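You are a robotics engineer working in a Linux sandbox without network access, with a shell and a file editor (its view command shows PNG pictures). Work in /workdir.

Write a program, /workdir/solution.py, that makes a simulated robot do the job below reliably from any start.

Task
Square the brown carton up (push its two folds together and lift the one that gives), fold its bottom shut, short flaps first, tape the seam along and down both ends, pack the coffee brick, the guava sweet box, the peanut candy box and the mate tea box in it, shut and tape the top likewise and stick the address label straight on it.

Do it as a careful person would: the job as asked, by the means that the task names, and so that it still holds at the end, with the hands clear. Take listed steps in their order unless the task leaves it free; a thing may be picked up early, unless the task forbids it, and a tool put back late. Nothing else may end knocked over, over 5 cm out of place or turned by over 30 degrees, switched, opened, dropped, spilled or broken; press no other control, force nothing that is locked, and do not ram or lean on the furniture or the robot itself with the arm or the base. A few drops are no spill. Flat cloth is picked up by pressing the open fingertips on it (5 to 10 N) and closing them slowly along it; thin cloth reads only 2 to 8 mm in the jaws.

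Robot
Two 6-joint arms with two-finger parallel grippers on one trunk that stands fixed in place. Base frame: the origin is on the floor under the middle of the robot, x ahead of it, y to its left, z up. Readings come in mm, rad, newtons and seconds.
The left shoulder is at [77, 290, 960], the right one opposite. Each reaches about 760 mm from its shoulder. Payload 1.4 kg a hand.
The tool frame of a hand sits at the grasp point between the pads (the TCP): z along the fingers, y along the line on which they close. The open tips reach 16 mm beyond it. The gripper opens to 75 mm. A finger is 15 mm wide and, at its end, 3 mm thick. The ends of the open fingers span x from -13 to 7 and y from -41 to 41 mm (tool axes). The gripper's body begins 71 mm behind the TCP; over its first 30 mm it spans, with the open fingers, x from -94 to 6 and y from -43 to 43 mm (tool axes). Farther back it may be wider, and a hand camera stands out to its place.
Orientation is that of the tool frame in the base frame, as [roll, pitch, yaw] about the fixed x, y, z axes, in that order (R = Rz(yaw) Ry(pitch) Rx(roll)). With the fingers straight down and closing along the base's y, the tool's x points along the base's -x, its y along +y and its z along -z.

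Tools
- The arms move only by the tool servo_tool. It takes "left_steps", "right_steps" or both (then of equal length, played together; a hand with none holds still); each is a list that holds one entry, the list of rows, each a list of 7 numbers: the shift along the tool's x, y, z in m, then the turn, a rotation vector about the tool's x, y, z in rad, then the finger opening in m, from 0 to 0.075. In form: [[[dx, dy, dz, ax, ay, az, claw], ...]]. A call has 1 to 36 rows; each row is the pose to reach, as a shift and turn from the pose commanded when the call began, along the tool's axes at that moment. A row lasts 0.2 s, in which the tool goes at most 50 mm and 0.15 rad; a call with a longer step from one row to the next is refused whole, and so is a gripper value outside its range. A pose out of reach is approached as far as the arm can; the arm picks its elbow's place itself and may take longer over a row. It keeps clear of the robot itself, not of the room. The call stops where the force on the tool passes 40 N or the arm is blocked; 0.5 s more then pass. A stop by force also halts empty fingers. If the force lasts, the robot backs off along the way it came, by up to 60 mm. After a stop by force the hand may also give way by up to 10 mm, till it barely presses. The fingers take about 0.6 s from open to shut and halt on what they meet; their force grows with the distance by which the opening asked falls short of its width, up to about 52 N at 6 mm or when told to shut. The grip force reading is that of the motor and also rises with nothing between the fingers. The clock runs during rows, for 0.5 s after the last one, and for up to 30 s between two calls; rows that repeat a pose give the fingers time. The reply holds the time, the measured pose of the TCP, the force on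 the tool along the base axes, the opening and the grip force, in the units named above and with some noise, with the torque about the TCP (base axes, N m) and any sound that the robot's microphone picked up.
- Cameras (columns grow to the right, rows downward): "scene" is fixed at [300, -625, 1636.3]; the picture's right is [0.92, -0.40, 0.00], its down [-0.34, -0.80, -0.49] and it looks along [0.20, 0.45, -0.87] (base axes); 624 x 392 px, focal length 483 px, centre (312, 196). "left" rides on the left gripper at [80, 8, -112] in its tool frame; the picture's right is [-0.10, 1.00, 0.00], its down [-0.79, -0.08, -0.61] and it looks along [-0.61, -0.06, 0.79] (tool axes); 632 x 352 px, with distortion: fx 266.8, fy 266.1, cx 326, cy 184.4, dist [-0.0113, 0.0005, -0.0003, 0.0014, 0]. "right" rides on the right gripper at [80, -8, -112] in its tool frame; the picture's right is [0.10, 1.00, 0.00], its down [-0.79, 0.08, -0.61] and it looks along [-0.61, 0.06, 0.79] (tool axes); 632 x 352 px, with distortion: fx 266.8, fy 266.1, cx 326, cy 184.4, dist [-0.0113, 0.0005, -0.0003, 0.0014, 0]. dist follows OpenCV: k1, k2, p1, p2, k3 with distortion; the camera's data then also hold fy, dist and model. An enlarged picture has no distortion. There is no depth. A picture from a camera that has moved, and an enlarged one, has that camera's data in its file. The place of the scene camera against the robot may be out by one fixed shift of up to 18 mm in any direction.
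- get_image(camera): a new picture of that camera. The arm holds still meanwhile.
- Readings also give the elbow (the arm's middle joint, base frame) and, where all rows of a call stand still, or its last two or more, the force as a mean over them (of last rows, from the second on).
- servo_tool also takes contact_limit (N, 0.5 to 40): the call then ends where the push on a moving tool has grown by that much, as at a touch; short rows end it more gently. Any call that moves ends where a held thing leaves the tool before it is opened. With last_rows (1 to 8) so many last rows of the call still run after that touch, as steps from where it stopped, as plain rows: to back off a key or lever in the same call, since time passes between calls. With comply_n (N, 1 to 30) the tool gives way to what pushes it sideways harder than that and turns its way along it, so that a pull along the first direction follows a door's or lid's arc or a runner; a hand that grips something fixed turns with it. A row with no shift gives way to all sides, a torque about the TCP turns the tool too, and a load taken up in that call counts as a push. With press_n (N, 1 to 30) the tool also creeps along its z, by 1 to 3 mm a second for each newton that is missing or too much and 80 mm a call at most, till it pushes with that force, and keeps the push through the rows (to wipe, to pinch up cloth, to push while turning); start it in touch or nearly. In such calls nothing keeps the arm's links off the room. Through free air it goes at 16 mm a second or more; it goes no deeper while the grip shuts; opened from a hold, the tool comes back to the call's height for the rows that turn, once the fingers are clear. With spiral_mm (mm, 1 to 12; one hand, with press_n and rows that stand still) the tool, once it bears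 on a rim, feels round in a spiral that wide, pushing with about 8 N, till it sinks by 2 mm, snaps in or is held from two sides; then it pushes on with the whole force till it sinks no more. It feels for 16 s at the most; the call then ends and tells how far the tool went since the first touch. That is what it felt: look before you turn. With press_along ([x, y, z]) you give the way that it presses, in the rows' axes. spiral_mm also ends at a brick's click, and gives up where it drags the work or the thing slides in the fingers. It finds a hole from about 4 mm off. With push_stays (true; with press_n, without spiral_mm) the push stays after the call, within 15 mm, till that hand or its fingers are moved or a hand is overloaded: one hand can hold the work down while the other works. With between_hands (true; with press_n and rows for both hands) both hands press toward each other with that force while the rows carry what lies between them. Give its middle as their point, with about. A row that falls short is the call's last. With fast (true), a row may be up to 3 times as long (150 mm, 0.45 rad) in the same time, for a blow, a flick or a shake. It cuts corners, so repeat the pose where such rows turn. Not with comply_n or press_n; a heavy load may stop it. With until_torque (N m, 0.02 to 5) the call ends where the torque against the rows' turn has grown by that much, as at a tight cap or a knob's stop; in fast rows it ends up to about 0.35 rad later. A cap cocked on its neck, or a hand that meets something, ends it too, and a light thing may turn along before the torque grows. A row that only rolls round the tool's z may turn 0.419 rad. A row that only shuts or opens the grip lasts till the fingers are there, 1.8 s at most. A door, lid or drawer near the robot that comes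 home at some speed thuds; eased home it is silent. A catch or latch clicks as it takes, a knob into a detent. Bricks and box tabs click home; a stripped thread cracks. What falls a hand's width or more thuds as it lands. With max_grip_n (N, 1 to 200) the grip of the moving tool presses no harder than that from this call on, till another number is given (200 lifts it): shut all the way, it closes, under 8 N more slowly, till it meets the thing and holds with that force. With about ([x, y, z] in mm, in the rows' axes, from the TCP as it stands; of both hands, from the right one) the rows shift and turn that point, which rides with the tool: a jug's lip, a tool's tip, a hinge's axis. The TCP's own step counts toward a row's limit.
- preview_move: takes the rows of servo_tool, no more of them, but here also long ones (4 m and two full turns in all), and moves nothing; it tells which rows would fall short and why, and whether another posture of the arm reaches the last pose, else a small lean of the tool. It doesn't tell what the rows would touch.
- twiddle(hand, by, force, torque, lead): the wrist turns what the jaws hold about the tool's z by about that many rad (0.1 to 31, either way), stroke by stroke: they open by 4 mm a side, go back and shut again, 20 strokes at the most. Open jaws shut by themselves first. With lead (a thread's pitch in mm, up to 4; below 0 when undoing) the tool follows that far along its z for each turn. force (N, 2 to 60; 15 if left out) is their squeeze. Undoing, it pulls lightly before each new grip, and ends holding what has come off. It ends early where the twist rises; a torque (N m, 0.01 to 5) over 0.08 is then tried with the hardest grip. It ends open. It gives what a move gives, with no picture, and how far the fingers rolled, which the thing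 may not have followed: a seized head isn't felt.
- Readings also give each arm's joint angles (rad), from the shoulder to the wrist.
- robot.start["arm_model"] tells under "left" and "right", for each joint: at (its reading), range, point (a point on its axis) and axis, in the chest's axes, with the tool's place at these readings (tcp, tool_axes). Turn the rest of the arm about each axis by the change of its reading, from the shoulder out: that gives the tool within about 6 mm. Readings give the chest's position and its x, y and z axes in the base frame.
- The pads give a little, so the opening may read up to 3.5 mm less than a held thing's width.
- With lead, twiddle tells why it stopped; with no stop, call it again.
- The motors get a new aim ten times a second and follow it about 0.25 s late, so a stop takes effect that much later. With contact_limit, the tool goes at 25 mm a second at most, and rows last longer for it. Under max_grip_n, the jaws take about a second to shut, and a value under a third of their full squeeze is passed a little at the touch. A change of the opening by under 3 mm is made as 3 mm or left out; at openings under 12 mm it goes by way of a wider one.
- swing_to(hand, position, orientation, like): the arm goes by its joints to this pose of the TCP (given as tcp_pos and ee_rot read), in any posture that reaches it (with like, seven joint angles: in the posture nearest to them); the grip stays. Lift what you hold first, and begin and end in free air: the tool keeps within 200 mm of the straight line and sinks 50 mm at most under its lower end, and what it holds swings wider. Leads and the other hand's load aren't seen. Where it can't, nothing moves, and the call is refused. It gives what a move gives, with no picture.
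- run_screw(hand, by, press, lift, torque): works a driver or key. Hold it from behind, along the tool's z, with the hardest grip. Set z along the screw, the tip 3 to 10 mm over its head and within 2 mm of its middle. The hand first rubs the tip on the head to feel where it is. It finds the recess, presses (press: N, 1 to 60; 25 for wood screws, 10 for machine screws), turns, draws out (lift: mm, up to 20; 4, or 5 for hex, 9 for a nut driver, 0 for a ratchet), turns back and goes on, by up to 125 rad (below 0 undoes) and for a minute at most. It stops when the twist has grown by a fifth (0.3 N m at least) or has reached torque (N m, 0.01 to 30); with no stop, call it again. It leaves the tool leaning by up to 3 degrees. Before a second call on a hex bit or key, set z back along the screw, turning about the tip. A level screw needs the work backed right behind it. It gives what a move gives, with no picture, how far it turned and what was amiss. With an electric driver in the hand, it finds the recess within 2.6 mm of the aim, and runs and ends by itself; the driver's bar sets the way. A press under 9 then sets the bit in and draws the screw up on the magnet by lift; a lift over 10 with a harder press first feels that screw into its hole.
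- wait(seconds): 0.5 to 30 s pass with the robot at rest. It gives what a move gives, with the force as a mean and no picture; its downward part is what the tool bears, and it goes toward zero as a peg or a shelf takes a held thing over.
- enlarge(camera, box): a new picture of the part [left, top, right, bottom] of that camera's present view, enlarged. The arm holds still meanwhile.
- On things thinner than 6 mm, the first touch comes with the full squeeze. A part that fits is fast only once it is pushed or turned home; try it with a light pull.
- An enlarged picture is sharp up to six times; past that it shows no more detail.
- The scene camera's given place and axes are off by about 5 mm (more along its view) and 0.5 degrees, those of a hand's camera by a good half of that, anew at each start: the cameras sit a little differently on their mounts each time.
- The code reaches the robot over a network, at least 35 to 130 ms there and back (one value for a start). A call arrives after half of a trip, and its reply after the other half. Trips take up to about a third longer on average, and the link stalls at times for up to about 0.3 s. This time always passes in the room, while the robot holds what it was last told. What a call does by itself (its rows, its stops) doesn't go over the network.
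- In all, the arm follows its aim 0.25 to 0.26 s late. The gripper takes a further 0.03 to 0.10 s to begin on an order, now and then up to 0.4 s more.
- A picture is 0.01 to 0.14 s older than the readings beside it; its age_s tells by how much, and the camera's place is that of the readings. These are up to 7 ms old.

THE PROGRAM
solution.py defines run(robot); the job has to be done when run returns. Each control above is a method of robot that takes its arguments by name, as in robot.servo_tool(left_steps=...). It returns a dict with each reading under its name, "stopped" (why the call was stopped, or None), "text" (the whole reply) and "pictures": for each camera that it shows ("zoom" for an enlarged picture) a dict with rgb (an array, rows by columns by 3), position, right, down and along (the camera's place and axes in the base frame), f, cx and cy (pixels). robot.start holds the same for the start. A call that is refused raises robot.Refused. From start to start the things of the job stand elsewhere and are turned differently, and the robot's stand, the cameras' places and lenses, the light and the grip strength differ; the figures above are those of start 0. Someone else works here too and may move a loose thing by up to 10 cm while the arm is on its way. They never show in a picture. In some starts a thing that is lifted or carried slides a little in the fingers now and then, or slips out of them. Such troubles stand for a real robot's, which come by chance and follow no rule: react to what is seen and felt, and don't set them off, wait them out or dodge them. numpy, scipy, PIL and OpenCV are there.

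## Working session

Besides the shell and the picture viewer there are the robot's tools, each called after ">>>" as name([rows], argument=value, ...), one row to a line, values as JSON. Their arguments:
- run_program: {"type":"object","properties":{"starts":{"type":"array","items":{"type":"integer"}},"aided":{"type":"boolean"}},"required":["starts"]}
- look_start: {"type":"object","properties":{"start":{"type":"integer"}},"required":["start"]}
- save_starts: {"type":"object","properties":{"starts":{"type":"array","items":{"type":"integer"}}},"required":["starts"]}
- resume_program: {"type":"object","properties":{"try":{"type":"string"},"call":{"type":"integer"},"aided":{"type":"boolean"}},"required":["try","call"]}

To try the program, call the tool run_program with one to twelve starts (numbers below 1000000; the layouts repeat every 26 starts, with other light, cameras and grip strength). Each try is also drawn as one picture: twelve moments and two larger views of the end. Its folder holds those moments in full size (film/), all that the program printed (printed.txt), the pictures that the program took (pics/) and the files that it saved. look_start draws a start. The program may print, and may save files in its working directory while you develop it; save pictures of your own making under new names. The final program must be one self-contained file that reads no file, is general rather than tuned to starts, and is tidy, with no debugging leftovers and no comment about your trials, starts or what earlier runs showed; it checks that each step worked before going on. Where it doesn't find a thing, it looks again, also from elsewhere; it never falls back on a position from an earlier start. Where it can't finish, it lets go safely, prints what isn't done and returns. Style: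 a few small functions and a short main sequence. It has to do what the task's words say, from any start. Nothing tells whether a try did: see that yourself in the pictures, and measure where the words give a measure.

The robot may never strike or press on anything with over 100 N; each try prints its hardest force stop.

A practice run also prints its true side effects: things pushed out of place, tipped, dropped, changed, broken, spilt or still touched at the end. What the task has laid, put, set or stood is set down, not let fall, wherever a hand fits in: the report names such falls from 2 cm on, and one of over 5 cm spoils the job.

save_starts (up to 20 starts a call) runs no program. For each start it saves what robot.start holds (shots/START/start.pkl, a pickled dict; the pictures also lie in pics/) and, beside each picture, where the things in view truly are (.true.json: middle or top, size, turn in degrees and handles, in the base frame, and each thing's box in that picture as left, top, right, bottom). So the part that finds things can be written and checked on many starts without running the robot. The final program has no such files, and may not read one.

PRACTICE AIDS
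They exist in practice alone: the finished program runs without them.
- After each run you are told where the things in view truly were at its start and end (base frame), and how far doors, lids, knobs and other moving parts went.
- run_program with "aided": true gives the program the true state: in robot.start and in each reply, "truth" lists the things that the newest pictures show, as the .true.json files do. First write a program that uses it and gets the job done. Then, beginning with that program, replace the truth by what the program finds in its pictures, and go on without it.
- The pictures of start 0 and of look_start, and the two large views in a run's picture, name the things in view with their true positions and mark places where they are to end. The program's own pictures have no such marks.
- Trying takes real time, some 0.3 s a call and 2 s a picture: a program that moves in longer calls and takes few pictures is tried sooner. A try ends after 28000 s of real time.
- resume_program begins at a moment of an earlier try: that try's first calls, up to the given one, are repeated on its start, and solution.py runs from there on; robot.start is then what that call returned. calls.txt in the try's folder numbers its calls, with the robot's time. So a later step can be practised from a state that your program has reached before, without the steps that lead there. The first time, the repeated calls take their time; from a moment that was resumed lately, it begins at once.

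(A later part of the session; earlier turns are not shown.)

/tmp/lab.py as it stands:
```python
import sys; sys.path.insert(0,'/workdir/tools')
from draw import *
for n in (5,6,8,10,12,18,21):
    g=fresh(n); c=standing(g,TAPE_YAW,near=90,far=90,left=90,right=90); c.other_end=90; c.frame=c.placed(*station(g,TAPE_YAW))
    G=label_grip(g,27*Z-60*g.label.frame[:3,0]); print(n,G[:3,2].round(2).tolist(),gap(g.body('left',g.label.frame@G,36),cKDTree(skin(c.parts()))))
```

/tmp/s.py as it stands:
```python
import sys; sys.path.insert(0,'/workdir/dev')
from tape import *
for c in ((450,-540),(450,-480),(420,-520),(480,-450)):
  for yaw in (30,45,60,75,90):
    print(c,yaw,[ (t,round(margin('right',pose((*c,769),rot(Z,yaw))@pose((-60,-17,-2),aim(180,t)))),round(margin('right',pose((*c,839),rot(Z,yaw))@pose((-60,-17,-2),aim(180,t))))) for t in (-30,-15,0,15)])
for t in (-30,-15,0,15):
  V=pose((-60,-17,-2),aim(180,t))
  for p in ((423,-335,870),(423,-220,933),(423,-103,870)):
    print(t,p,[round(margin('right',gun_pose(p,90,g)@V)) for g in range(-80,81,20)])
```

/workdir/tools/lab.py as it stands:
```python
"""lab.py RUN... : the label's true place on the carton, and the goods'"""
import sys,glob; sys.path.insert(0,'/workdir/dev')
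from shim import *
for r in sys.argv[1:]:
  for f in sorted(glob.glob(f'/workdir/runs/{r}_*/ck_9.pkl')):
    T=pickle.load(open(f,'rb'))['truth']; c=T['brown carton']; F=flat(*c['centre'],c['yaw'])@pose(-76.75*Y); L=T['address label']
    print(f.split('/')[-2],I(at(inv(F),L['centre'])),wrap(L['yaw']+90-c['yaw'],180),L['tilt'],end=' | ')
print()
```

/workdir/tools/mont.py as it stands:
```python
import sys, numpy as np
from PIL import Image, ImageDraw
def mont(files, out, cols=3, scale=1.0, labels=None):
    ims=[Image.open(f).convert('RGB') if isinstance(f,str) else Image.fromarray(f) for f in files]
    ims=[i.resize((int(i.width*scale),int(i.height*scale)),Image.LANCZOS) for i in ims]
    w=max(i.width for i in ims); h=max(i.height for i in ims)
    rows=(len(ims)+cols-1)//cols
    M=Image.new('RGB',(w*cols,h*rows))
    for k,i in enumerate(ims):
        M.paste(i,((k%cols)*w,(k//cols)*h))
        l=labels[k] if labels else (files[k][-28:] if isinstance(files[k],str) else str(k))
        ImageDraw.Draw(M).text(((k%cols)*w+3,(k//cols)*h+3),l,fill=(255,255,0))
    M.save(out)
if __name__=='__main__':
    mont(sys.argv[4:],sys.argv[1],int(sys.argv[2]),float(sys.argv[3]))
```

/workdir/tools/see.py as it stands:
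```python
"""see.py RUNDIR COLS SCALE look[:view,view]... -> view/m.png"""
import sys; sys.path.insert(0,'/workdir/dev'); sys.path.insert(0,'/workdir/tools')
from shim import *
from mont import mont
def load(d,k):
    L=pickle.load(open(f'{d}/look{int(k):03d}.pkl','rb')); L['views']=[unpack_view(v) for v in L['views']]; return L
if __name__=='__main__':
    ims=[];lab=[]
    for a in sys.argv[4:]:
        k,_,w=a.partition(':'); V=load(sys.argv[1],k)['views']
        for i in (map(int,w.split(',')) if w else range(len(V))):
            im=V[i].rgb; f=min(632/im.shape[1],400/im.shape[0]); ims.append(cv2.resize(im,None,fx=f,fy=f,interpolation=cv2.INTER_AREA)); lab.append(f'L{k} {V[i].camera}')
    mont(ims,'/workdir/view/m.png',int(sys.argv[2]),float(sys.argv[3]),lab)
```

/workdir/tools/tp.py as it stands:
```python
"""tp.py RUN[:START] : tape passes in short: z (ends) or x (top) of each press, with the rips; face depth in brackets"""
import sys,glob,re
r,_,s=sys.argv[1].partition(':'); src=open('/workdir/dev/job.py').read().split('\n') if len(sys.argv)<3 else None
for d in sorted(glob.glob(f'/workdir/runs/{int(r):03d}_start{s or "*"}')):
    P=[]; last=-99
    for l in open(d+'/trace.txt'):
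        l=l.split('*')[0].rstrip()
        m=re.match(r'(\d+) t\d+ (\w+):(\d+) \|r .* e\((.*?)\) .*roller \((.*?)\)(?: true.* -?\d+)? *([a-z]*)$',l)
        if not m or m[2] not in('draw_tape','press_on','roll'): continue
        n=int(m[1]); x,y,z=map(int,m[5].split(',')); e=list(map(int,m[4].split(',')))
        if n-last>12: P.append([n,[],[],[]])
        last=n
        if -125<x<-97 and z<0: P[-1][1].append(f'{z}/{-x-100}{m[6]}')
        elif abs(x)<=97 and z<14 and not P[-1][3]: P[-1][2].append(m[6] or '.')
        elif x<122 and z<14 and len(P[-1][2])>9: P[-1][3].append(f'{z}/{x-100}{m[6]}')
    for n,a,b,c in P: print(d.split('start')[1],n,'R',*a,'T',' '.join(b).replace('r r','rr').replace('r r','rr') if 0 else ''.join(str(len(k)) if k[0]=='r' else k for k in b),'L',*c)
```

```bash
cd /workdir; python3 tools/s.py 108; python3 tools/tp.py 108; python3 tools/lab.py 108
```

```text
== 108_start52 found car46 e(-3,-3,0) tap25/28/0 e(1,2,0) lab53 e(-5,-2,0) fee40 e(-5,-2,0) mat40 e(-2,-2,0) peanut candy box NO gua31 e(-3,-2,0) cof30 e(-3,-2,0) tra20 e(-3,-2,0) 111s !survey:447 l-9 j6 !survey:449 l-3 j6 !survey:447 r-1 j4 !survey:447 r-3 j4 !survey:447 r-5 j6 |0@132 t.tap mg drag sq drag sq drag sq sq |1@211 up ff ff ff re ff ff |2@307 t.tap mg hold_shut t.tap tape tape |3@382 to up |4@412 t.cof bn t.cof put_in p.car t.gua bn t.gua put_in p.car t.pea 
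 # 505 pack>put_in:1906 the right forearm leant on something, up to 7 N ; 
 # 506 pack>put_in:1912 the right forearm leant on something, up to 9 N ; 
 # 507 pack>put_in:1913 the right forearm leant on something, up to 9 N ; put_in p.car t.mat bn t.mat put_in p.car |5@551 ff ff ff |6@594 hold_shut t.tap tape tape |7@654 t.tap mg |8@671 t.lab stick_label stick_label lb |9@706 
 real 2296 s, sim 1542 s, 706 calls ;
== 108_start54 |0@67 t.tap mg sq |1@110 up ff ff re ff 
 # 182 fold_flaps>fold_long_flap:1577 the right forearm leant on something, up to 13 N ; ff ff |2@208 t.tap mg hold_shut t.tap 
 # 268 tape stopped in row 35 (right hand): the held thing left the tool; the commanded pose is now the measured one ; <tape gun slipped out of the fingers.> R.tap R.tap tape |3@286 to up |4@316 t.cof bn t.cof put_in p.car t.gua put_in p.car t.pea bn t.pea <peanut candy box is no longer where it was.> R.pea p.car t.pea put_in p.car t.mat 
 # 446 pack>put_in:1906 stopped in row 2 (right hand): the force on the tool changed by as much as was asked; the commanded pose now lies on the row's  ; put_in p.car |5@454 ff ff ff |6@497 mg mg t.tap mg hold_shut t.tap tape tape |7@585 t.tap mg |8@605 t.lab stick_label stick_label lb |9@640 
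 real 2235 s, sim 1466 s, 640 calls ;
== 108_start56 |0@67 t.tap mg drag sq drag sq sq |1@135 up ff ff ff ff ff |2@219 hold_shut t.tap tape tape |3@276 to up |4@307 t.cof bn t.cof put_in p.car t.gua put_in p.car t.pea bn t.pea put_in p.car t.mat bn t.mat put_in p.car |5@447 ff ff ff |6@489 
  L41@497 hold_shut carton (417,-224,794) y-50 t0 n90 r86 f90 l88 c90 e(-8,-4,2) q36  t.tap tape tape |7@550 t.tap mg |8@569 t.lab stick_label 
  L49@601 stick_label carton (418,-215,794) y-49 t0 n90 r90 f54 l90 c90 e(-5,-5,2) f-36 q30  lb |9@604 
 real 2083 s, sim 1314 s, 604 calls ;
== 108_start61 |0@67 t.tap mg drag sq sq |1@122 up ff ff re ff ff ff |2@218 t.tap mg hold_shut t.tap tape tape |3@295 to up |4@325 t.cof put_in p.car t.pea put_in p.car t.gua bn t.gua put_in p.car t.mat 
  L33@426 put_in mate (388,-164,747) y-86 t0 e(-7,0,0) q44  p.car |5@429 ff ff ff |6@471 hold_shut t.tap tape tape |7@531 t.tap mg |8@549 t.lab stick_label stick_label lb |9@585 
 real 2069 s, sim 1305 s, 585 calls ;
== 108_start64 |0@67 t.tap mg drag sq drag sq sq |1@134 up ff ff re ff ff ff |2@235 t.tap mg hold_shut t.tap tape tape hold_shut t.tap tape tape |3@380 to up |4@410 t.gua 
 # 423 pack>put_in:1906 the right forearm leant on something, up to 4 N ; 
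 # 424 pack>put_in:1912 the right forearm leant on something, up to 7 N ; 
 # 425 pack>put_in:1913 the right forearm leant on something, up to 6 N ; put_in p.car re t.cof bn t.cof 
  L34@481 put_in coffee (461,-161,747) y-84 t0 e(-1,-1,0) q23  p.car 
  L36@488 t.pea peanut (488,103,744) y88 t0 e(-12,-5,0) q38  bn t.pea 
 # 513 put_in><genexpr>:1095 stopped in row 5 (right hand): the held thing left the tool; the commanded pose is now the measured one ; <peanut candy box slipped out of the fingers.> 
  L39@521 R.pea peanut (413,50,744) y78 t0 e(-2,-3,0) y-3 q40  R.pea p.car t.pea 
 # 538 put_in>take_box:1842 stopped in row 3 (right hand): the held thing left the tool; the commanded pose is now the measured one ; <peanut candy box slipped out of the fingers.> R.pea p.car t.pea 
 # 566 pack>put_in:1912 the right forearm leant on something, up to 6 N ; 
 # 567 pack>put_in:1913 the right forearm leant on something, up to 6 N ; put_in p.car t.mat <fingers didn't get hold of the mate tea box.> R.mat R.mat p.car t.mat 
 # 602 put_in>take_box:1842 stopped in row 3 (right hand): the held thing left the tool; the commanded pose is now the measured one ; <mate tea box slipped out of the fingers.> R.mat R.mat p.car t.mat 
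 # 629 put_in><genexpr>:1095 stopped in row 5 (right hand): the held thing left the tool; the commanded pose is now the measured one ; <mate tea box slipped out of the fingers.> 
  L57@637 R.mat mate (551,25,744) y130 t0 e(1,-3,-8) q44  
  L58@640 R.mat mate (552,26,744) y129 t0 e(2,-2,-8) q44  p.car 
 job.Trouble: not all of the goods are in the carton ; 
  ; 
 real 2044 s, sim 1379 s, 643 calls ;
== 108_start65 |0@67 t.tap mg drag sq drag sq sq |1@132 up ff ff ff ff ff |2@216 hold_shut t.tap tape tape |3@276 
  L18@291 to carton (406,-215,818) y-87 t90 n0 r0 f0 l0 c90 e(-1,-1,0) f+10 q38  up |4@306 t.cof bn t.cof put_in p.car t.gua put_in p.car t.pea bn t.pea put_in p.car t.mat put_in p.car |5@428 ff ff ff |6@469 hold_shut t.tap tape tape |7@528 t.tap mg |8@546 t.lab stick_label stick_label lb |9@582 
 real 2049 s, sim 1293 s, 582 calls ;
== 108_start67 |0@67 t.tap mg drag sq drag sq drag sq drag sq sq |1@157 up ff ff ff re ff ff |2@251 hold_shut t.tap 
 # 298 tape stopped in row 20 (right hand): the held thing left the tool; the commanded pose is now the measured one ; <tape gun slipped out of the fingers.> 
  L21@309 R.NOT NOT SEEN tape (484,-461,740) y101 t0 q15  
  L22@312 R.NOT NOT SEEN tape (484,-461,740) y101 t0 q14  !recover:1191 r-1 j4 
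  L23@315 R.NOT NOT SEEN tape (484,-461,740) y101 t0 q16  
  L24@322 R.NOT NOT SEEN tape LIE(0,0,-1) (484,-460,740) y122 t0 q16  
  L25@325 R.tap tape LIE(0,-1,0) (492,-489,740) y111 t0 e(8,-29,0) y-11 q19  
  L26@328 R.tap tape LIE(0,-1,0) (489,-492,740) y107 t0 e(-1,-20,0) y-4 q13  tape |3@333 
 # 337 turn_over>tip_over:1665 the right forearm leant on something, up to 40 N ; 
 # 337 turn_over>tip_over:1665 stopped in row 3 (right hand): the arm was blocked (forearm on something outside); the commanded pose is now the measure ; to up |4@367 t.cof bn t.cof put_in p.car t.gua put_in p.car t.pea bn t.pea 
 # 458 put_in>take_box:1842 stopped in row 3 (right hand): the held thing left the tool; the commanded pose is now the measured one ; <peanut candy box slipped out of the fingers.> R.pea R.pea p.car t.pea put_in p.car t.mat put_in 
  L49@514 p.car carton (415,-217,794) y-86 t0 n0 r0 f-2 l2 c90 e(-3,0,2) q23  |5@514 ff ff ff |6@556 t.tap <tape gun is no longer where it was.> right_gun 
  L55@571 t.NOT NOT SEEN tape LIE(0,-1,0) (578,-545,740) y162 t0 q16  <tape gun is no longer where it was.> right_gun 
  L57@581 t.NOT NOT SEEN tape LIE(0,-1,0) (578,-545,740) y162 t0 q17  <tape gun is no longer where it was.> right_gun 
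  L59@591 t.NOT NOT SEEN tape LIE(0,-1,0) (578,-545,740) y162 t0 q16  <tape gun is no longer where it was.> right_gun 
  L61@601 t.NOT NOT SEEN tape LIE(0,-1,0) (578,-545,740) y162 t0 q17  <tape gun is no longer where it was.> right_gun 
  L63@611 t.tap tape LIE(0,-1,0) (577,-632,740) y-149 t0 e(-1,-88,0) y49 q18  <tape gun is no longer where it was.> right_gun right_gun 
  L66@622 t.NOT NOT SEEN tape LIE(0,-1,0) (578,-545,740) y162 t0 q16  <tape gun is no longer where it was.> right_gun 
  L68@632 t.NOT NOT SEEN tape LIE(0,-1,0) (578,-545,740) y162 t0 q17  <tape gun is no longer where it was.> right_gun 
  L70@642 t.NOT NOT SEEN tape LIE(0,-1,0) (578,-545,740) y162 t0 q16  <tape gun is no longer where it was.> right_gun 
  L72@652 t.NOT NOT SEEN tape LIE(0,-1,0) (578,-545,740) y162 t0 q16  <tape gun is no longer where it was.> right_gun 
  L74@662 t.NOT NOT SEEN tape LIE(0,-1,0) (578,-545,740) y162 t0 q16  <tape gun is no longer where it was.> right_gun 
  L76@672 t.NOT NOT SEEN tape LIE(0,-1,0) (578,-545,740) y162 t0 q16  <tape gun is no longer where it was.> right_gun 
 act() ; 
 job.Trouble: the tape gun didn't come right in 12 tries ; 
  ; 
 real 2247 s, sim 1606 s, 678 calls ;
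52 340 R -49/8r -35/9r -17/9r T 1111.111211 L -11/4r -28/4r -48/4r
52 611 R -50/9r -36/9r -18/10r T 1111111211 L -11/6r -30/8r -46/7r
54 241 R -52/9r -35/10r -19/10r T 1111.111211 L -16/10r -31/10r -45/10r
54 544 R -51/9r -34/9r -18/10r T 1111111211 L -12/8r -29/9r -47/9r
56 237 R -50/11r -33/12r -16/12r T 1111111211 L -11/5r -30/6r -47/6r
56 506 R -52/12r -35/12r -17/13r T 1111111121 L -17/8r -32/8r -50/8r
61 252 R -52/11r -35/11r -16/12r T 1111111211 L -17/8r -32/7r -48/7r
61 488 R -50/9r -35/10r -16/10r T 1111111211 L -18/7r -32/7r -50/7r
64 271 R -51/12r -35/12r -17/12r T 1111111121 L -17/7r -27/7r -48/8 -48/6 -48/3 -59/4 -57/4 -57/2
64 338 R -51/12r -35/12r -16/12r T 1111.111211 L -12/6r -29/6r -49/6r
65 233 R -49/10r -34/10r -16/10r T 1111111211 L -17/6r -31/6r -47/6r
65 486 R -50/13r -35/14r -18/14r T 1111111211 L -10/7r -28/9r -49/8r
67 269 R -51/11r -35/11r -17/11r T 1111111211 L -18/7r -31/6r -49/6r
108_start52 (5,-29,53) 0.0 0 | 108_start54 (-1,-30,53) -1.0 0 | 108_start56 (4,-34,53) -1.0 0 | 108_start61 (6,-28,53) 1.0 0 | 108_start65 (6,-35,53) -1.0 0 | 
```

```bash
cd /workdir; awk '$1>=505 && $1<=514 || $1>=534 && $1<=539 || $1>=572 && $1<=632' runs/108_start64/trace.txt | grep -v "park\|recover" | cut -c1-150; python3 tools/see.py runs/108_start64 2 0.8 56 58
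```

```text
505 t1102 <genexpr>:1095 |r (391,39,1008) e(-7,3,-3) F(-1,-1,-1) w75  
506 t1104 take:1210 |r (399,40,819) e(1,3,-1) F(-1,-1,0) w71  
509 t1106 take:1216 |r (398,40,804) e(-1,1,0) F(-1,-2,0) w71  
510 t1108 take:1218 |r (399,42,766) e(0,2,0) F(0,0,1) w71  
511 t1110 take:1219 |r (400,42,763) e(0,2,-2) F(1,1,1) w46  
512 t1111 take_box:1842 |r (397,41,816) e(-2,2,1) F(0,0,-2) w46   *peanut (399,22,796) y-90 t0
513 t1114 <genexpr>:1095 |r (404,40,978) e(5,2,-27) F(0,1,-1) w14   *peanut (415,53,744) y-99 t0
534 t1156 take:1217 |r (422,75,811) e(6,6,7) F(-1,-2,0) w72  
535 t1157 take:1217 |r (414,65,803) e(-2,-4,-1) F(2,2,0) w72  
536 t1160 take:1218 |r (415,64,767) e(-1,-4,1) F(0,0,0) w72  
537 t1162 take:1219 |r (416,65,763) e(0,-4,-2) F(-1,0,0) w47  
538 t1165 take_box:1842 |r (416,62,818) e(0,-7,3) F(0,0,0) w24   *peanut (420,55,744) y-101 t0
574 t1251 <genexpr>:1095 |r (491,16,1011) e(-1,-1,0) F(-3,-2,-1) w75  
575 t1253 take:1210 |r (493,21,823) e(-4,-2,0) F(-1,-1,0) w72  
578 t1255 take:1216 |r (497,22,804) e(-2,-2,-2) F(-3,-2,1) w72   *mate (481,63,744) y-87 t0
579 t1257 take:1218 |r (498,27,771) e(0,3,4) F(-4,-4,5) w72   *mate (477,75,744) y-87 t0
580 t1262 take:1219 |r (498,27,766) e(0,3,-1) F(1,1,1) w0   *mate (482,80,744) y-80 t0
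581 t1263 withdraw:1201 |r (496,28,764) e(-2,2,-2) F(2,2,-1) w16  
582 t1265 withdraw:1202 |r (489,19,841) e(-4,-1,-4) F(0,0,0) w16  
583 t1268 <genexpr>:1095 |r (487,13,1032) e(-1,-1,-1) F(2,1,2) w16  
591 t1286 pack:1942 |r (363,-350,982) e(1,-1,-1) F(0,0,1) w75  
595 t1296 <genexpr>:1095 |r (483,59,1012) e(-1,-1,0) F(-4,-3,-1) w75  
596 t1298 take:1210 |r (485,69,824) e(1,2,1) F(-4,-2,0) w72  
599 t1300 take:1216 |r (481,68,806) e(-1,-2,0) F(-5,-3,0) w72  
600 t1302 take:1218 |r (483,69,765) e(1,-1,-2) F(-2,-2,0) w72  
601 t1304 take:1219 |r (482,68,759) e(0,-2,-8) F(0,0,0) w49  
602 t1307 take_box:1842 |r (483,73,826) e(1,3,9) F(1,0,0) w21   *mate (489,80,744) y-81 t0
604 t1310 withdraw:1201 |r (481,72,823) e(-2,-1,-3) F(4,2,0) w37  
605 t1311 withdraw:1202 |r (483,66,906) e(0,2,1) F(2,2,1) w37  
606 t1313 <genexpr>:1095 |r (481,65,978) e(-2,0,3) F(2,2,1) w37  
615 t1331 pack:1942 |r (362,-350,983) e(1,-1,-1) F(0,0,1) w75  
619 t1342 <genexpr>:1095 |r (484,64,1011) e(-4,3,-1) F(-2,-2,-1) w75  
620 t1344 take:1210 |r (497,70,825) e(6,4,2) F(-3,-3,0) w72  
623 t1345 take:1216 |r (488,68,800) e(-1,-1,-6) F(3,1,0) w72  
624 t1346 take:1217 |r (493,69,808) e(4,0,2) F(4,2,-1) w72  
625 t1347 take:1217 |r (489,69,807) e(0,0,1) F(-2,-1,0) w72  
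626 t1349 take:1218 |r (488,71,771) e(-1,2,3) F(0,0,0) w72  
627 t1351 take:1219 |r (488,72,770) e(-1,3,2) F(-2,-1,1) w50  
628 t1353 take_box:1842 |r (487,72,823) e(-1,3,6) F(0,1,-2) w50   *mate (485,82,796) y-81 t0
629 t1356 <genexpr>:1095 |r (490,71,975) e(4,7,-32) F(0,0,1) w20   *mate (550,28,752) y-51 t0
631 t1358 withdraw:1201 |r (489,71,975) e(0,0,0) F(0,0,0) w37  
632 t1360 withdraw:1202 |r (482,64,1053) e(1,3,0) F(1,0,0) w37  
```

View /workdir/view/m.png

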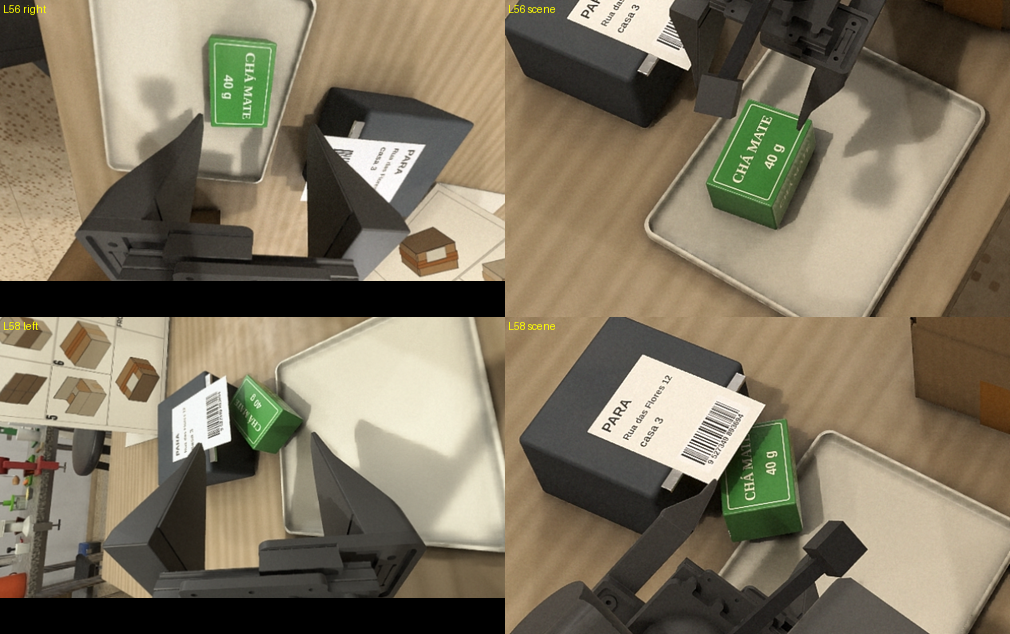

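```bash
cd /workdir && wc -l src/*.py && cat src/h_job.py src/i_handle.py
```

```text
  130 src/a_geometry.py
   82 src/b_arm.py
   32 src/c_view.py
  166 src/d_rig.py
  143 src/e_calibrate.py
  159 src/f_things.py
  264 src/g_find.py
  171 src/h_job.py
  149 src/i_handle.py
  140 src/j_square.py
  223 src/k_flaps.py
  134 src/l_tape.py
  128 src/m_pack.py
   50 src/n_label.py
   34 src/z_main.py
 2005 total
# ---------------------------------------------------------------- the robot among the things

STAND = skin([block((60, 135), (-450, 450), (860, 885)), block((140, 160), (-450, 450), (740, 862))], 14)
SIGHT = unit(vec(-0.42, 0, 0.9))  # where a hand's camera sees best, in the tool's axes


class Missed(Trouble):
    """A grip or a push that failed, and may be tried again once the thing has been found anew."""

    def __init__(self, text, thing=None):
        super().__init__(text)
        self.thing = thing


class Job(Rig):
    """The rig, with what it knows of the things on the table."""

    def __init__(self, robot):
        super().__init__(robot)
        self.things, self.clutter, self.held = make_things(), np.zeros((0, 3)), {}
        self.carton, self.gun, self.label = (self.things[name] for name in ("carton", "tape gun", "label"))

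    def play(self, ways, jaws=None, hold=0, **options):
        done = super().play(ways, jaws, hold, **options)
        for hand, (thing, grip) in list(self.held.items()):
            thing.frame = self.read(hand) @ grip
            if hand in ways and not done and "left the tool" in self.now["text"]:
                self.let_go(hand)
                raise Missed(f"the {thing.name} slipped out of the fingers", thing)
        return done

    def hold(self, hand, thing):
        self.held[hand] = (thing, inv(self.read(hand)) @ thing.frame)
        self.weight[hand] = (thing.weight, at(inv(self.read(hand)), thing.middle()))

    def let_go(self, hand):
        self.held.pop(hand, None)
        self.weight[hand] = (0, TIP)

    def carrying(self, hand, frame):
        """The tool's pose for the held thing to lie in this frame."""
        return frame @ inv(self.held[hand][1])

    def body(self, hand, tool, jaw=None):
        """Points all over an arm and its load."""
        parts = arm_skin(hand, 5 * round((self.jaw[hand] if jaw is None else jaw) / 5))
        if hand in self.held:
            thing, grip = self.held[hand]
            parts = parts + [(6, skin(thing.parts(grip), 15))]
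        return np.vstack(arm_at(hand, tool, parts))

    def clouds(self, *but):
        """Points all over each thing and arm but these."""
        loads = [thing for thing, _ in self.held.values()]
        things = [thing for thing in self.things.values() if thing not in (*but, *loads) and thing.frame is not None]
        arms = [self.body(hand, self.read(hand)) for hand in SIDE if hand not in but]
        return [STAND, self.clutter, *arms, *(skin(thing.parts()) for thing in things)]

    def obstacles(self, *but):
        return cKDTree(np.vstack(self.clouds(*but)))

    def ease(self, hand, tools, obstacles, jaw=None, enough=10.0):
        """The least of the joints' room (degrees) and half the gap to obstacles (mm) at these poses."""
        least = min(enough, *(self.room(hand, tool) for tool in tools))
        return min(least, *(gap(self.body(hand, tool, jaw), obstacles) / 2 - 2 for tool in tools)) if least > 0 else least

    def raised(self, hand, tool, by):
        return self.leant(hand, pose(by * Z) @ tool)

    def route(self, hand, tool, jaw):
        """The stops of a way to a pose that is clear of things; only near its ends may it be as tight as they are."""
        clouds, widest, start = self.clouds(hand), max(self.jaw[hand], jaw or 0), self.goal[hand]
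        obstacles, owners = cKDTree(np.vstack(clouds)), np.repeat(range(len(clouds) + 1), [*map(len, clouds), 1])
        ample = 34 if hand in self.held else 22

        def gaps(place, opening):
            """To each obstacle, and to the table."""
            body = self.body(hand, place, opening)
            distances, nearest = obstacles.query(body, distance_upper_bound=40)
            least = np.r_[np.full(len(clouds), 40), body[:, 2].min() - TABLE + 5]
            np.minimum.at(least, owners[nearest], distances)
            return least

        def needed(place):
            return np.min([least + np.interp(apart(place, end)[0], (70, 130), (0, 1)) * (ample - least) for end, least in ends], 0)

        @lru_cache(maxsize=None)
        def leg(a, b):
            opening = self.jaw[hand] if a == 0 and b > 1 else widest
            return np.min([gaps(place, opening) - needed(place) for place in self.joint_way(hand, stops[a], stops[b], 2.5)])

        ends = [(end, np.minimum(0.9 * gaps(end, widest) - 2, ample)) for end in (start, tool)]
        stops = [start, tool, tip_at((330, 340 * SIDE[hand], 1050), aim(0, 35))]
        stops += [self.raised(hand, end @ pose(-back * Z), up) for end in (start, tool) for back, up in ((0, 70), (70, 30), (30, 160))]
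        choices = [[()] + [(k,) for k in group if self.room(hand, stops[k]) > 2] for group in ((2,), (3, 4, 5), (6, 7, 8))]
        routes = [(0, *first, *middle, *last, 1) for middle, first, last in product(*choices)]
        routes.sort(key=lambda route: len(route) + max(stops[k][2, 3] for k in route) / 60)
        route = best(routes, lambda route: min(map(leg, route, route[1:])), 0)
        return [stops[k] for k in route[1:]]

    def travel(self, hand, tool, jaw=None):
        """Goes to a pose through free air."""
        for _ in range(3):
            *stops, _ = self.route(hand, tool, jaw)
            if all(self.swing(hand, stop, jaw if k else None) for k, stop in enumerate(stops)):
                if self.swing(hand, tool, jaw, hold=2) and near_to(fk(hand, self.motors(hand)), self.sent[hand], 60, 15):
                    return
            self.forget(hand)
            self.go(hand, self.raised(hand, self.goal[hand], 40), speed=60)
        raise Missed(f"the {hand} arm was stopped on its way")

    def park(self, *hands):
        for hand in hands:
            if apart(self.goal[hand], parked(hand))[0] > 20:
                self.travel(hand, parked(hand), 75)

    def watching(self, hand, thing, turn=0):
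        """A pose from which a hand's camera has a good view of a thing."""
        s, middle, obstacles, screens = SIDE[hand], thing.middle(), self.obstacles(hand), self.obstacles(*SIDE, thing)
        distance = 210 + max(norm(part - middle).max() for part in thing.parts())
        sights = [-rot(Z, s * (way + turn)) @ rot(Y, -steep) @ X for way, steep in product((115, 135, 95, 155, 180), (50, 65, 80))]
        clear = [sight for sight in sights if gap(middle - np.outer(range(45, 200, 8), sight), screens) > 12]
        tools = (tip_at(middle - distance * sight, axes(sight, rot(sight, spin) @ Z) @ axes(SIGHT, X).T, self.bracket[hand][:3, 3])
                 for sight, spin in product(clear or sights, range(0, 360, 30)))
        return best(tools, lambda tool: self.ease(hand, [tool], obstacles, 75, 15), 15)

    def glance(self, thing, hands=SIDE):
        """Finds a thing anew from where the cameras are."""
        views = [self.photo(hand) for hand in hands] + self.scene_photos(thing)
        return fit(thing, views, self.all_but(thing))

    def all_but(self, thing):
        return [other for other in self.things.values() if other is not thing]

    def scene_photos(self, thing):
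        spots = self.overview.pixels(np.vstack([np.vstack(part) for part in thing.parts()]))
        size = self.overview.free.shape[::-1]
        low, high = np.clip([spots.min(0) - 35, spots.max(0) + 35], 0, size).astype(int).tolist()
        return [self.photo("scene", low + high)] if min(np.subtract(high, low)) > 60 else []

    def look(self, thing, hands=None):
        """Finds a thing anew, with the hands drawn back to see it; if need be from elsewhere, and all over the table."""
        if not hands:
            hands = SIDE if thing is self.carton else ["left" if thing.frame[1, 3] > -150 else "right"]
            self.park(*(hand for hand in SIDE if hand not in hands))
        for turn in (0, 30, -30, 15, -15, 0):
            expected = thing.frame
            for hand in hands:
                self.travel(hand, self.watching(hand, thing, turn), 75)
            found = self.glance(thing, hands)
            if found and apart(expected, thing.frame)[0] < 60:
                thing.upset = False
                return
            if not found and turn < 0:
                views, thing.upset = [self.photo(camera) for camera in self.mount], True
                discover(thing, likely_spots(thing, views, []), views, self.all_but(thing))
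        raise Trouble(f"the {thing.name} can't be found")


def gap(points, obstacles):
    return min(obstacles.query(points, distance_upper_bound=40)[0].min(), 40)


def best(choices, score, enough=np.inf):
    """The first choice whose score is enough, or else the one with the highest."""
    scored = []
    for choice in choices:
        scored.append((score(choice), choice))
        if scored[-1][0] >= enough:
            break
    return max(scored, key=lambda pair: pair[0])[1]
# ---------------------------------------------------------------- taking and putting

ASKEW = 10  # degrees by which a grip may lean and still hold
HANDLE = vec(-50, -17, 27)  # where the gun is gripped: mostly ahead to move it, reversed to tape with it
AHEAD, REVERSED = pose(HANDLE, aim(0, 36)), pose(HANDLE, aim(180, -15))


def persist(job, thing, done, act, tries=4):
    """Acts, and looks at what came of it, till the thing is as it should be."""
    for _ in range(tries):
        if done():
            return
        try:
            act()
        except Missed as miss:
            recover(job, miss, thing)
        job.look(thing)
    if not done():
        raise Trouble(f"the {thing.name} didn't come right in {tries} tries")


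def recover(job, miss, but=None):
    print(f"Once more, as {miss}.")
    withdraw(job)
    if miss.thing:
        miss.thing.upset = True
        if miss.thing is not but:
            job.look(miss.thing)


def withdraw(job):
    """Lowers what the hands carry till it rests, opens them and draws them back."""
    for hand in (hand for hand in SIDE if not near_to(job.goal[hand], parked(hand), 20, 10)):
        if hand in job.held:
            height = job.held[hand][0].corners()[:, 2].min() - TABLE
            job.let_go(hand)
            job.shift(hand, -height * Z, contact_limit=8)
        job.go(hand, job.read(hand), min(job.width(hand) + 16, 75), hold=3)
        job.go(hand, job.raised(hand, job.goal[hand] @ pose(-35 * Z), 45), speed=80)


def take(job, hand, thing, grip, jaw, widths, squeeze=200, way_in=55 * Z):
    """Takes a loose thing by a grip that is given in its frame; the fingers have to halt between two widths."""
    first = thing.frame
    for _ in range(3):
        seen = thing.frame
        job.travel(hand, job.leant(hand, pose(way_in) @ seen @ grip, 3), jaw)
        if not job.glance(thing, [hand]) or not near_to(first, thing.frame, 30, 12):
            raise Missed(f"the {thing.name} is no longer where it was", thing)
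        if near_to(seen, thing.frame, 12, 8):
            break
    tool = job.leant(hand, thing.frame @ grip, 4, ASKEW)
    job.go(hand, job.leant(hand, pose(0.7 * way_in) @ tool, 3), speed=60)
    job.settle(hand)
    there = job.go(hand, tool, contact_limit=12) and near_to(job.read(hand), tool, 16, 10)
    if not there or not widths[0] < job.grip(hand, 0, max_grip_n=squeeze) < widths[1]:
        raise Missed(f"the fingers didn't get hold of the {thing.name}", thing)
    off = inv(job.read(hand)) @ thing.frame @ grip
    thing.frame = job.read(hand) @ pose(off[:3, 3] * (1, 0, 1), spun(rotvec(off) * Y)) @ inv(grip)
    job.hold(hand, thing)


def put_down(job, hand, frame, jaw, above=30):
    tool = job.leant(hand, job.carrying(hand, frame), 0, ASKEW)
    job.travel(hand, job.leant(hand, pose(above * Z) @ tool, 0, 2 * ASKEW))
    job.settle(hand)
    job.go(hand, pose(4 * Z) @ tool, speed=60)
    job.let_go(hand)
    job.go(hand, tool, speed=20)
    job.grip(hand, jaw)
    job.go(hand, job.raised(hand, tool, 60) if tool[2, 2] < -0.5 else tool @ pose(-90 * Z))


def nearest_corner(job, name):
    """The least x and y of a thing."""
    return job.things[name].corners().min(0)[:2]


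def room_at_gun(job, frame, grip, up=30):
    return min(job.room("right", pose(z * Z) @ frame @ grip) for z in (0, up))


def on_edge(gun):
    return abs(gun.lie[2, 2]) < 0.5


def handle(gun):
    """The spot to grip; on its back, the gun's steel plate is in the way of the usual one."""
    return at(gun.lie, HANDLE - (27 if gun.lie[2, 2] < -0.5 else 0) * X)


def take_gun(job, grip, up):
    thickness = 52 if on_edge(job.gun) else 23
    take(job, "right", job.gun, grip, min(thickness + 37, 75), (thickness - 7, thickness + 7))
    job.go("right", job.leant("right", pose(up * Z) @ job.goal["right"], 2, ASKEW), speed=90)


def draw_gun_near(job):
    """Drags the gun by a slanting grip from where it can't be lifted."""
    grips = [job.gun.frame @ pose(handle(job.gun) + 8 * Z, aim(toward)) for toward in (0, 180)]
    tool = best((job.leant("right", grip, 4) for grip in grips), lambda tool: job.room("right", tool), 4)
    job.travel("right", job.raised("right", tool, 60), 70)
    job.go("right", tool, speed=50)
    job.grip("right", 0, max_grip_n=20)
    pull = 80 * unit((shoulder("right") - tool[:3, 3]) * (1, 0.5, 0))
    pull[0] = max(pull[0], nearest_corner(job, "tray")[0] + 60 - job.gun.frame[0, 3])  # well on the table
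    job.shift("right", pull, speed=60)
    job.grip("right", 70)
    job.go("right", job.raised("right", job.goal["right"], 60))


def carry_gun(job, places):
    """Sets the gun in the first of some places that one grip allows, or else draws it near."""
    def room(how):
        return min(room_at_gun(job, frame, how[1]) for frame in (job.gun.frame, how[0]))

    spot, aims = handle(job.gun), ((0, 16), (0, 26), (0, 36), (0, 44), (180, -15), (180, 5), (180, 22))
    if on_edge(job.gun):
        spot, aims = at(job.gun.lie, ROLL) + 42 * Z, product((0, 180), (0, 20, -20))
    grips = [pose(spot, aim(*how)) for how in aims]
    place, grip = best(list(product(places, grips)), room, 3)
    if room((place, grip)) < 0:
        draw_gun_near(job)
    else:
        take_gun(job, grip, 30)
        put_down(job, "right", place, 60 if place[2, 2] > 0.9 else 75)


def right_gun(job):
    """Sees to it that the gun lies cap up; after a fall it is rolled back, by a quarter turn at a time."""
    gun = job.gun

    def act():
        way = -1 if gun.lie[2, 1] > 0.5 else 1
        rolled = gun.resting(rot(X, 71 * way) @ gun.lie[:3, :3] @ rot(Z, -13)) @ inv(gun.lie)
        carry_gun(job, [flat(520, -570, TABLE + 2, yaw - 90 * way) @ rolled for yaw in (-30, -10, -50, 10, -70)])
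        gun.upset = True

    persist(job, gun, lambda: gun.lie[2, 2] > 0.5, act, 12)


def move_gun(job, place):
    """Sets the gun in a place; by stages, if the wrist can't turn it so far at once."""
    def act():
        right_gun(job)
        stages = [blend(job.gun.frame, place, share) for share in (1, 0.7, 0.4, 0.2)]
        carry_gun(job, [pose(place[:3, 3], stage) for stage in stages] + stages)

    persist(job, job.gun, lambda: near_to(job.gun.frame @ job.gun.lie, place, 16, 8), act, 12)
```

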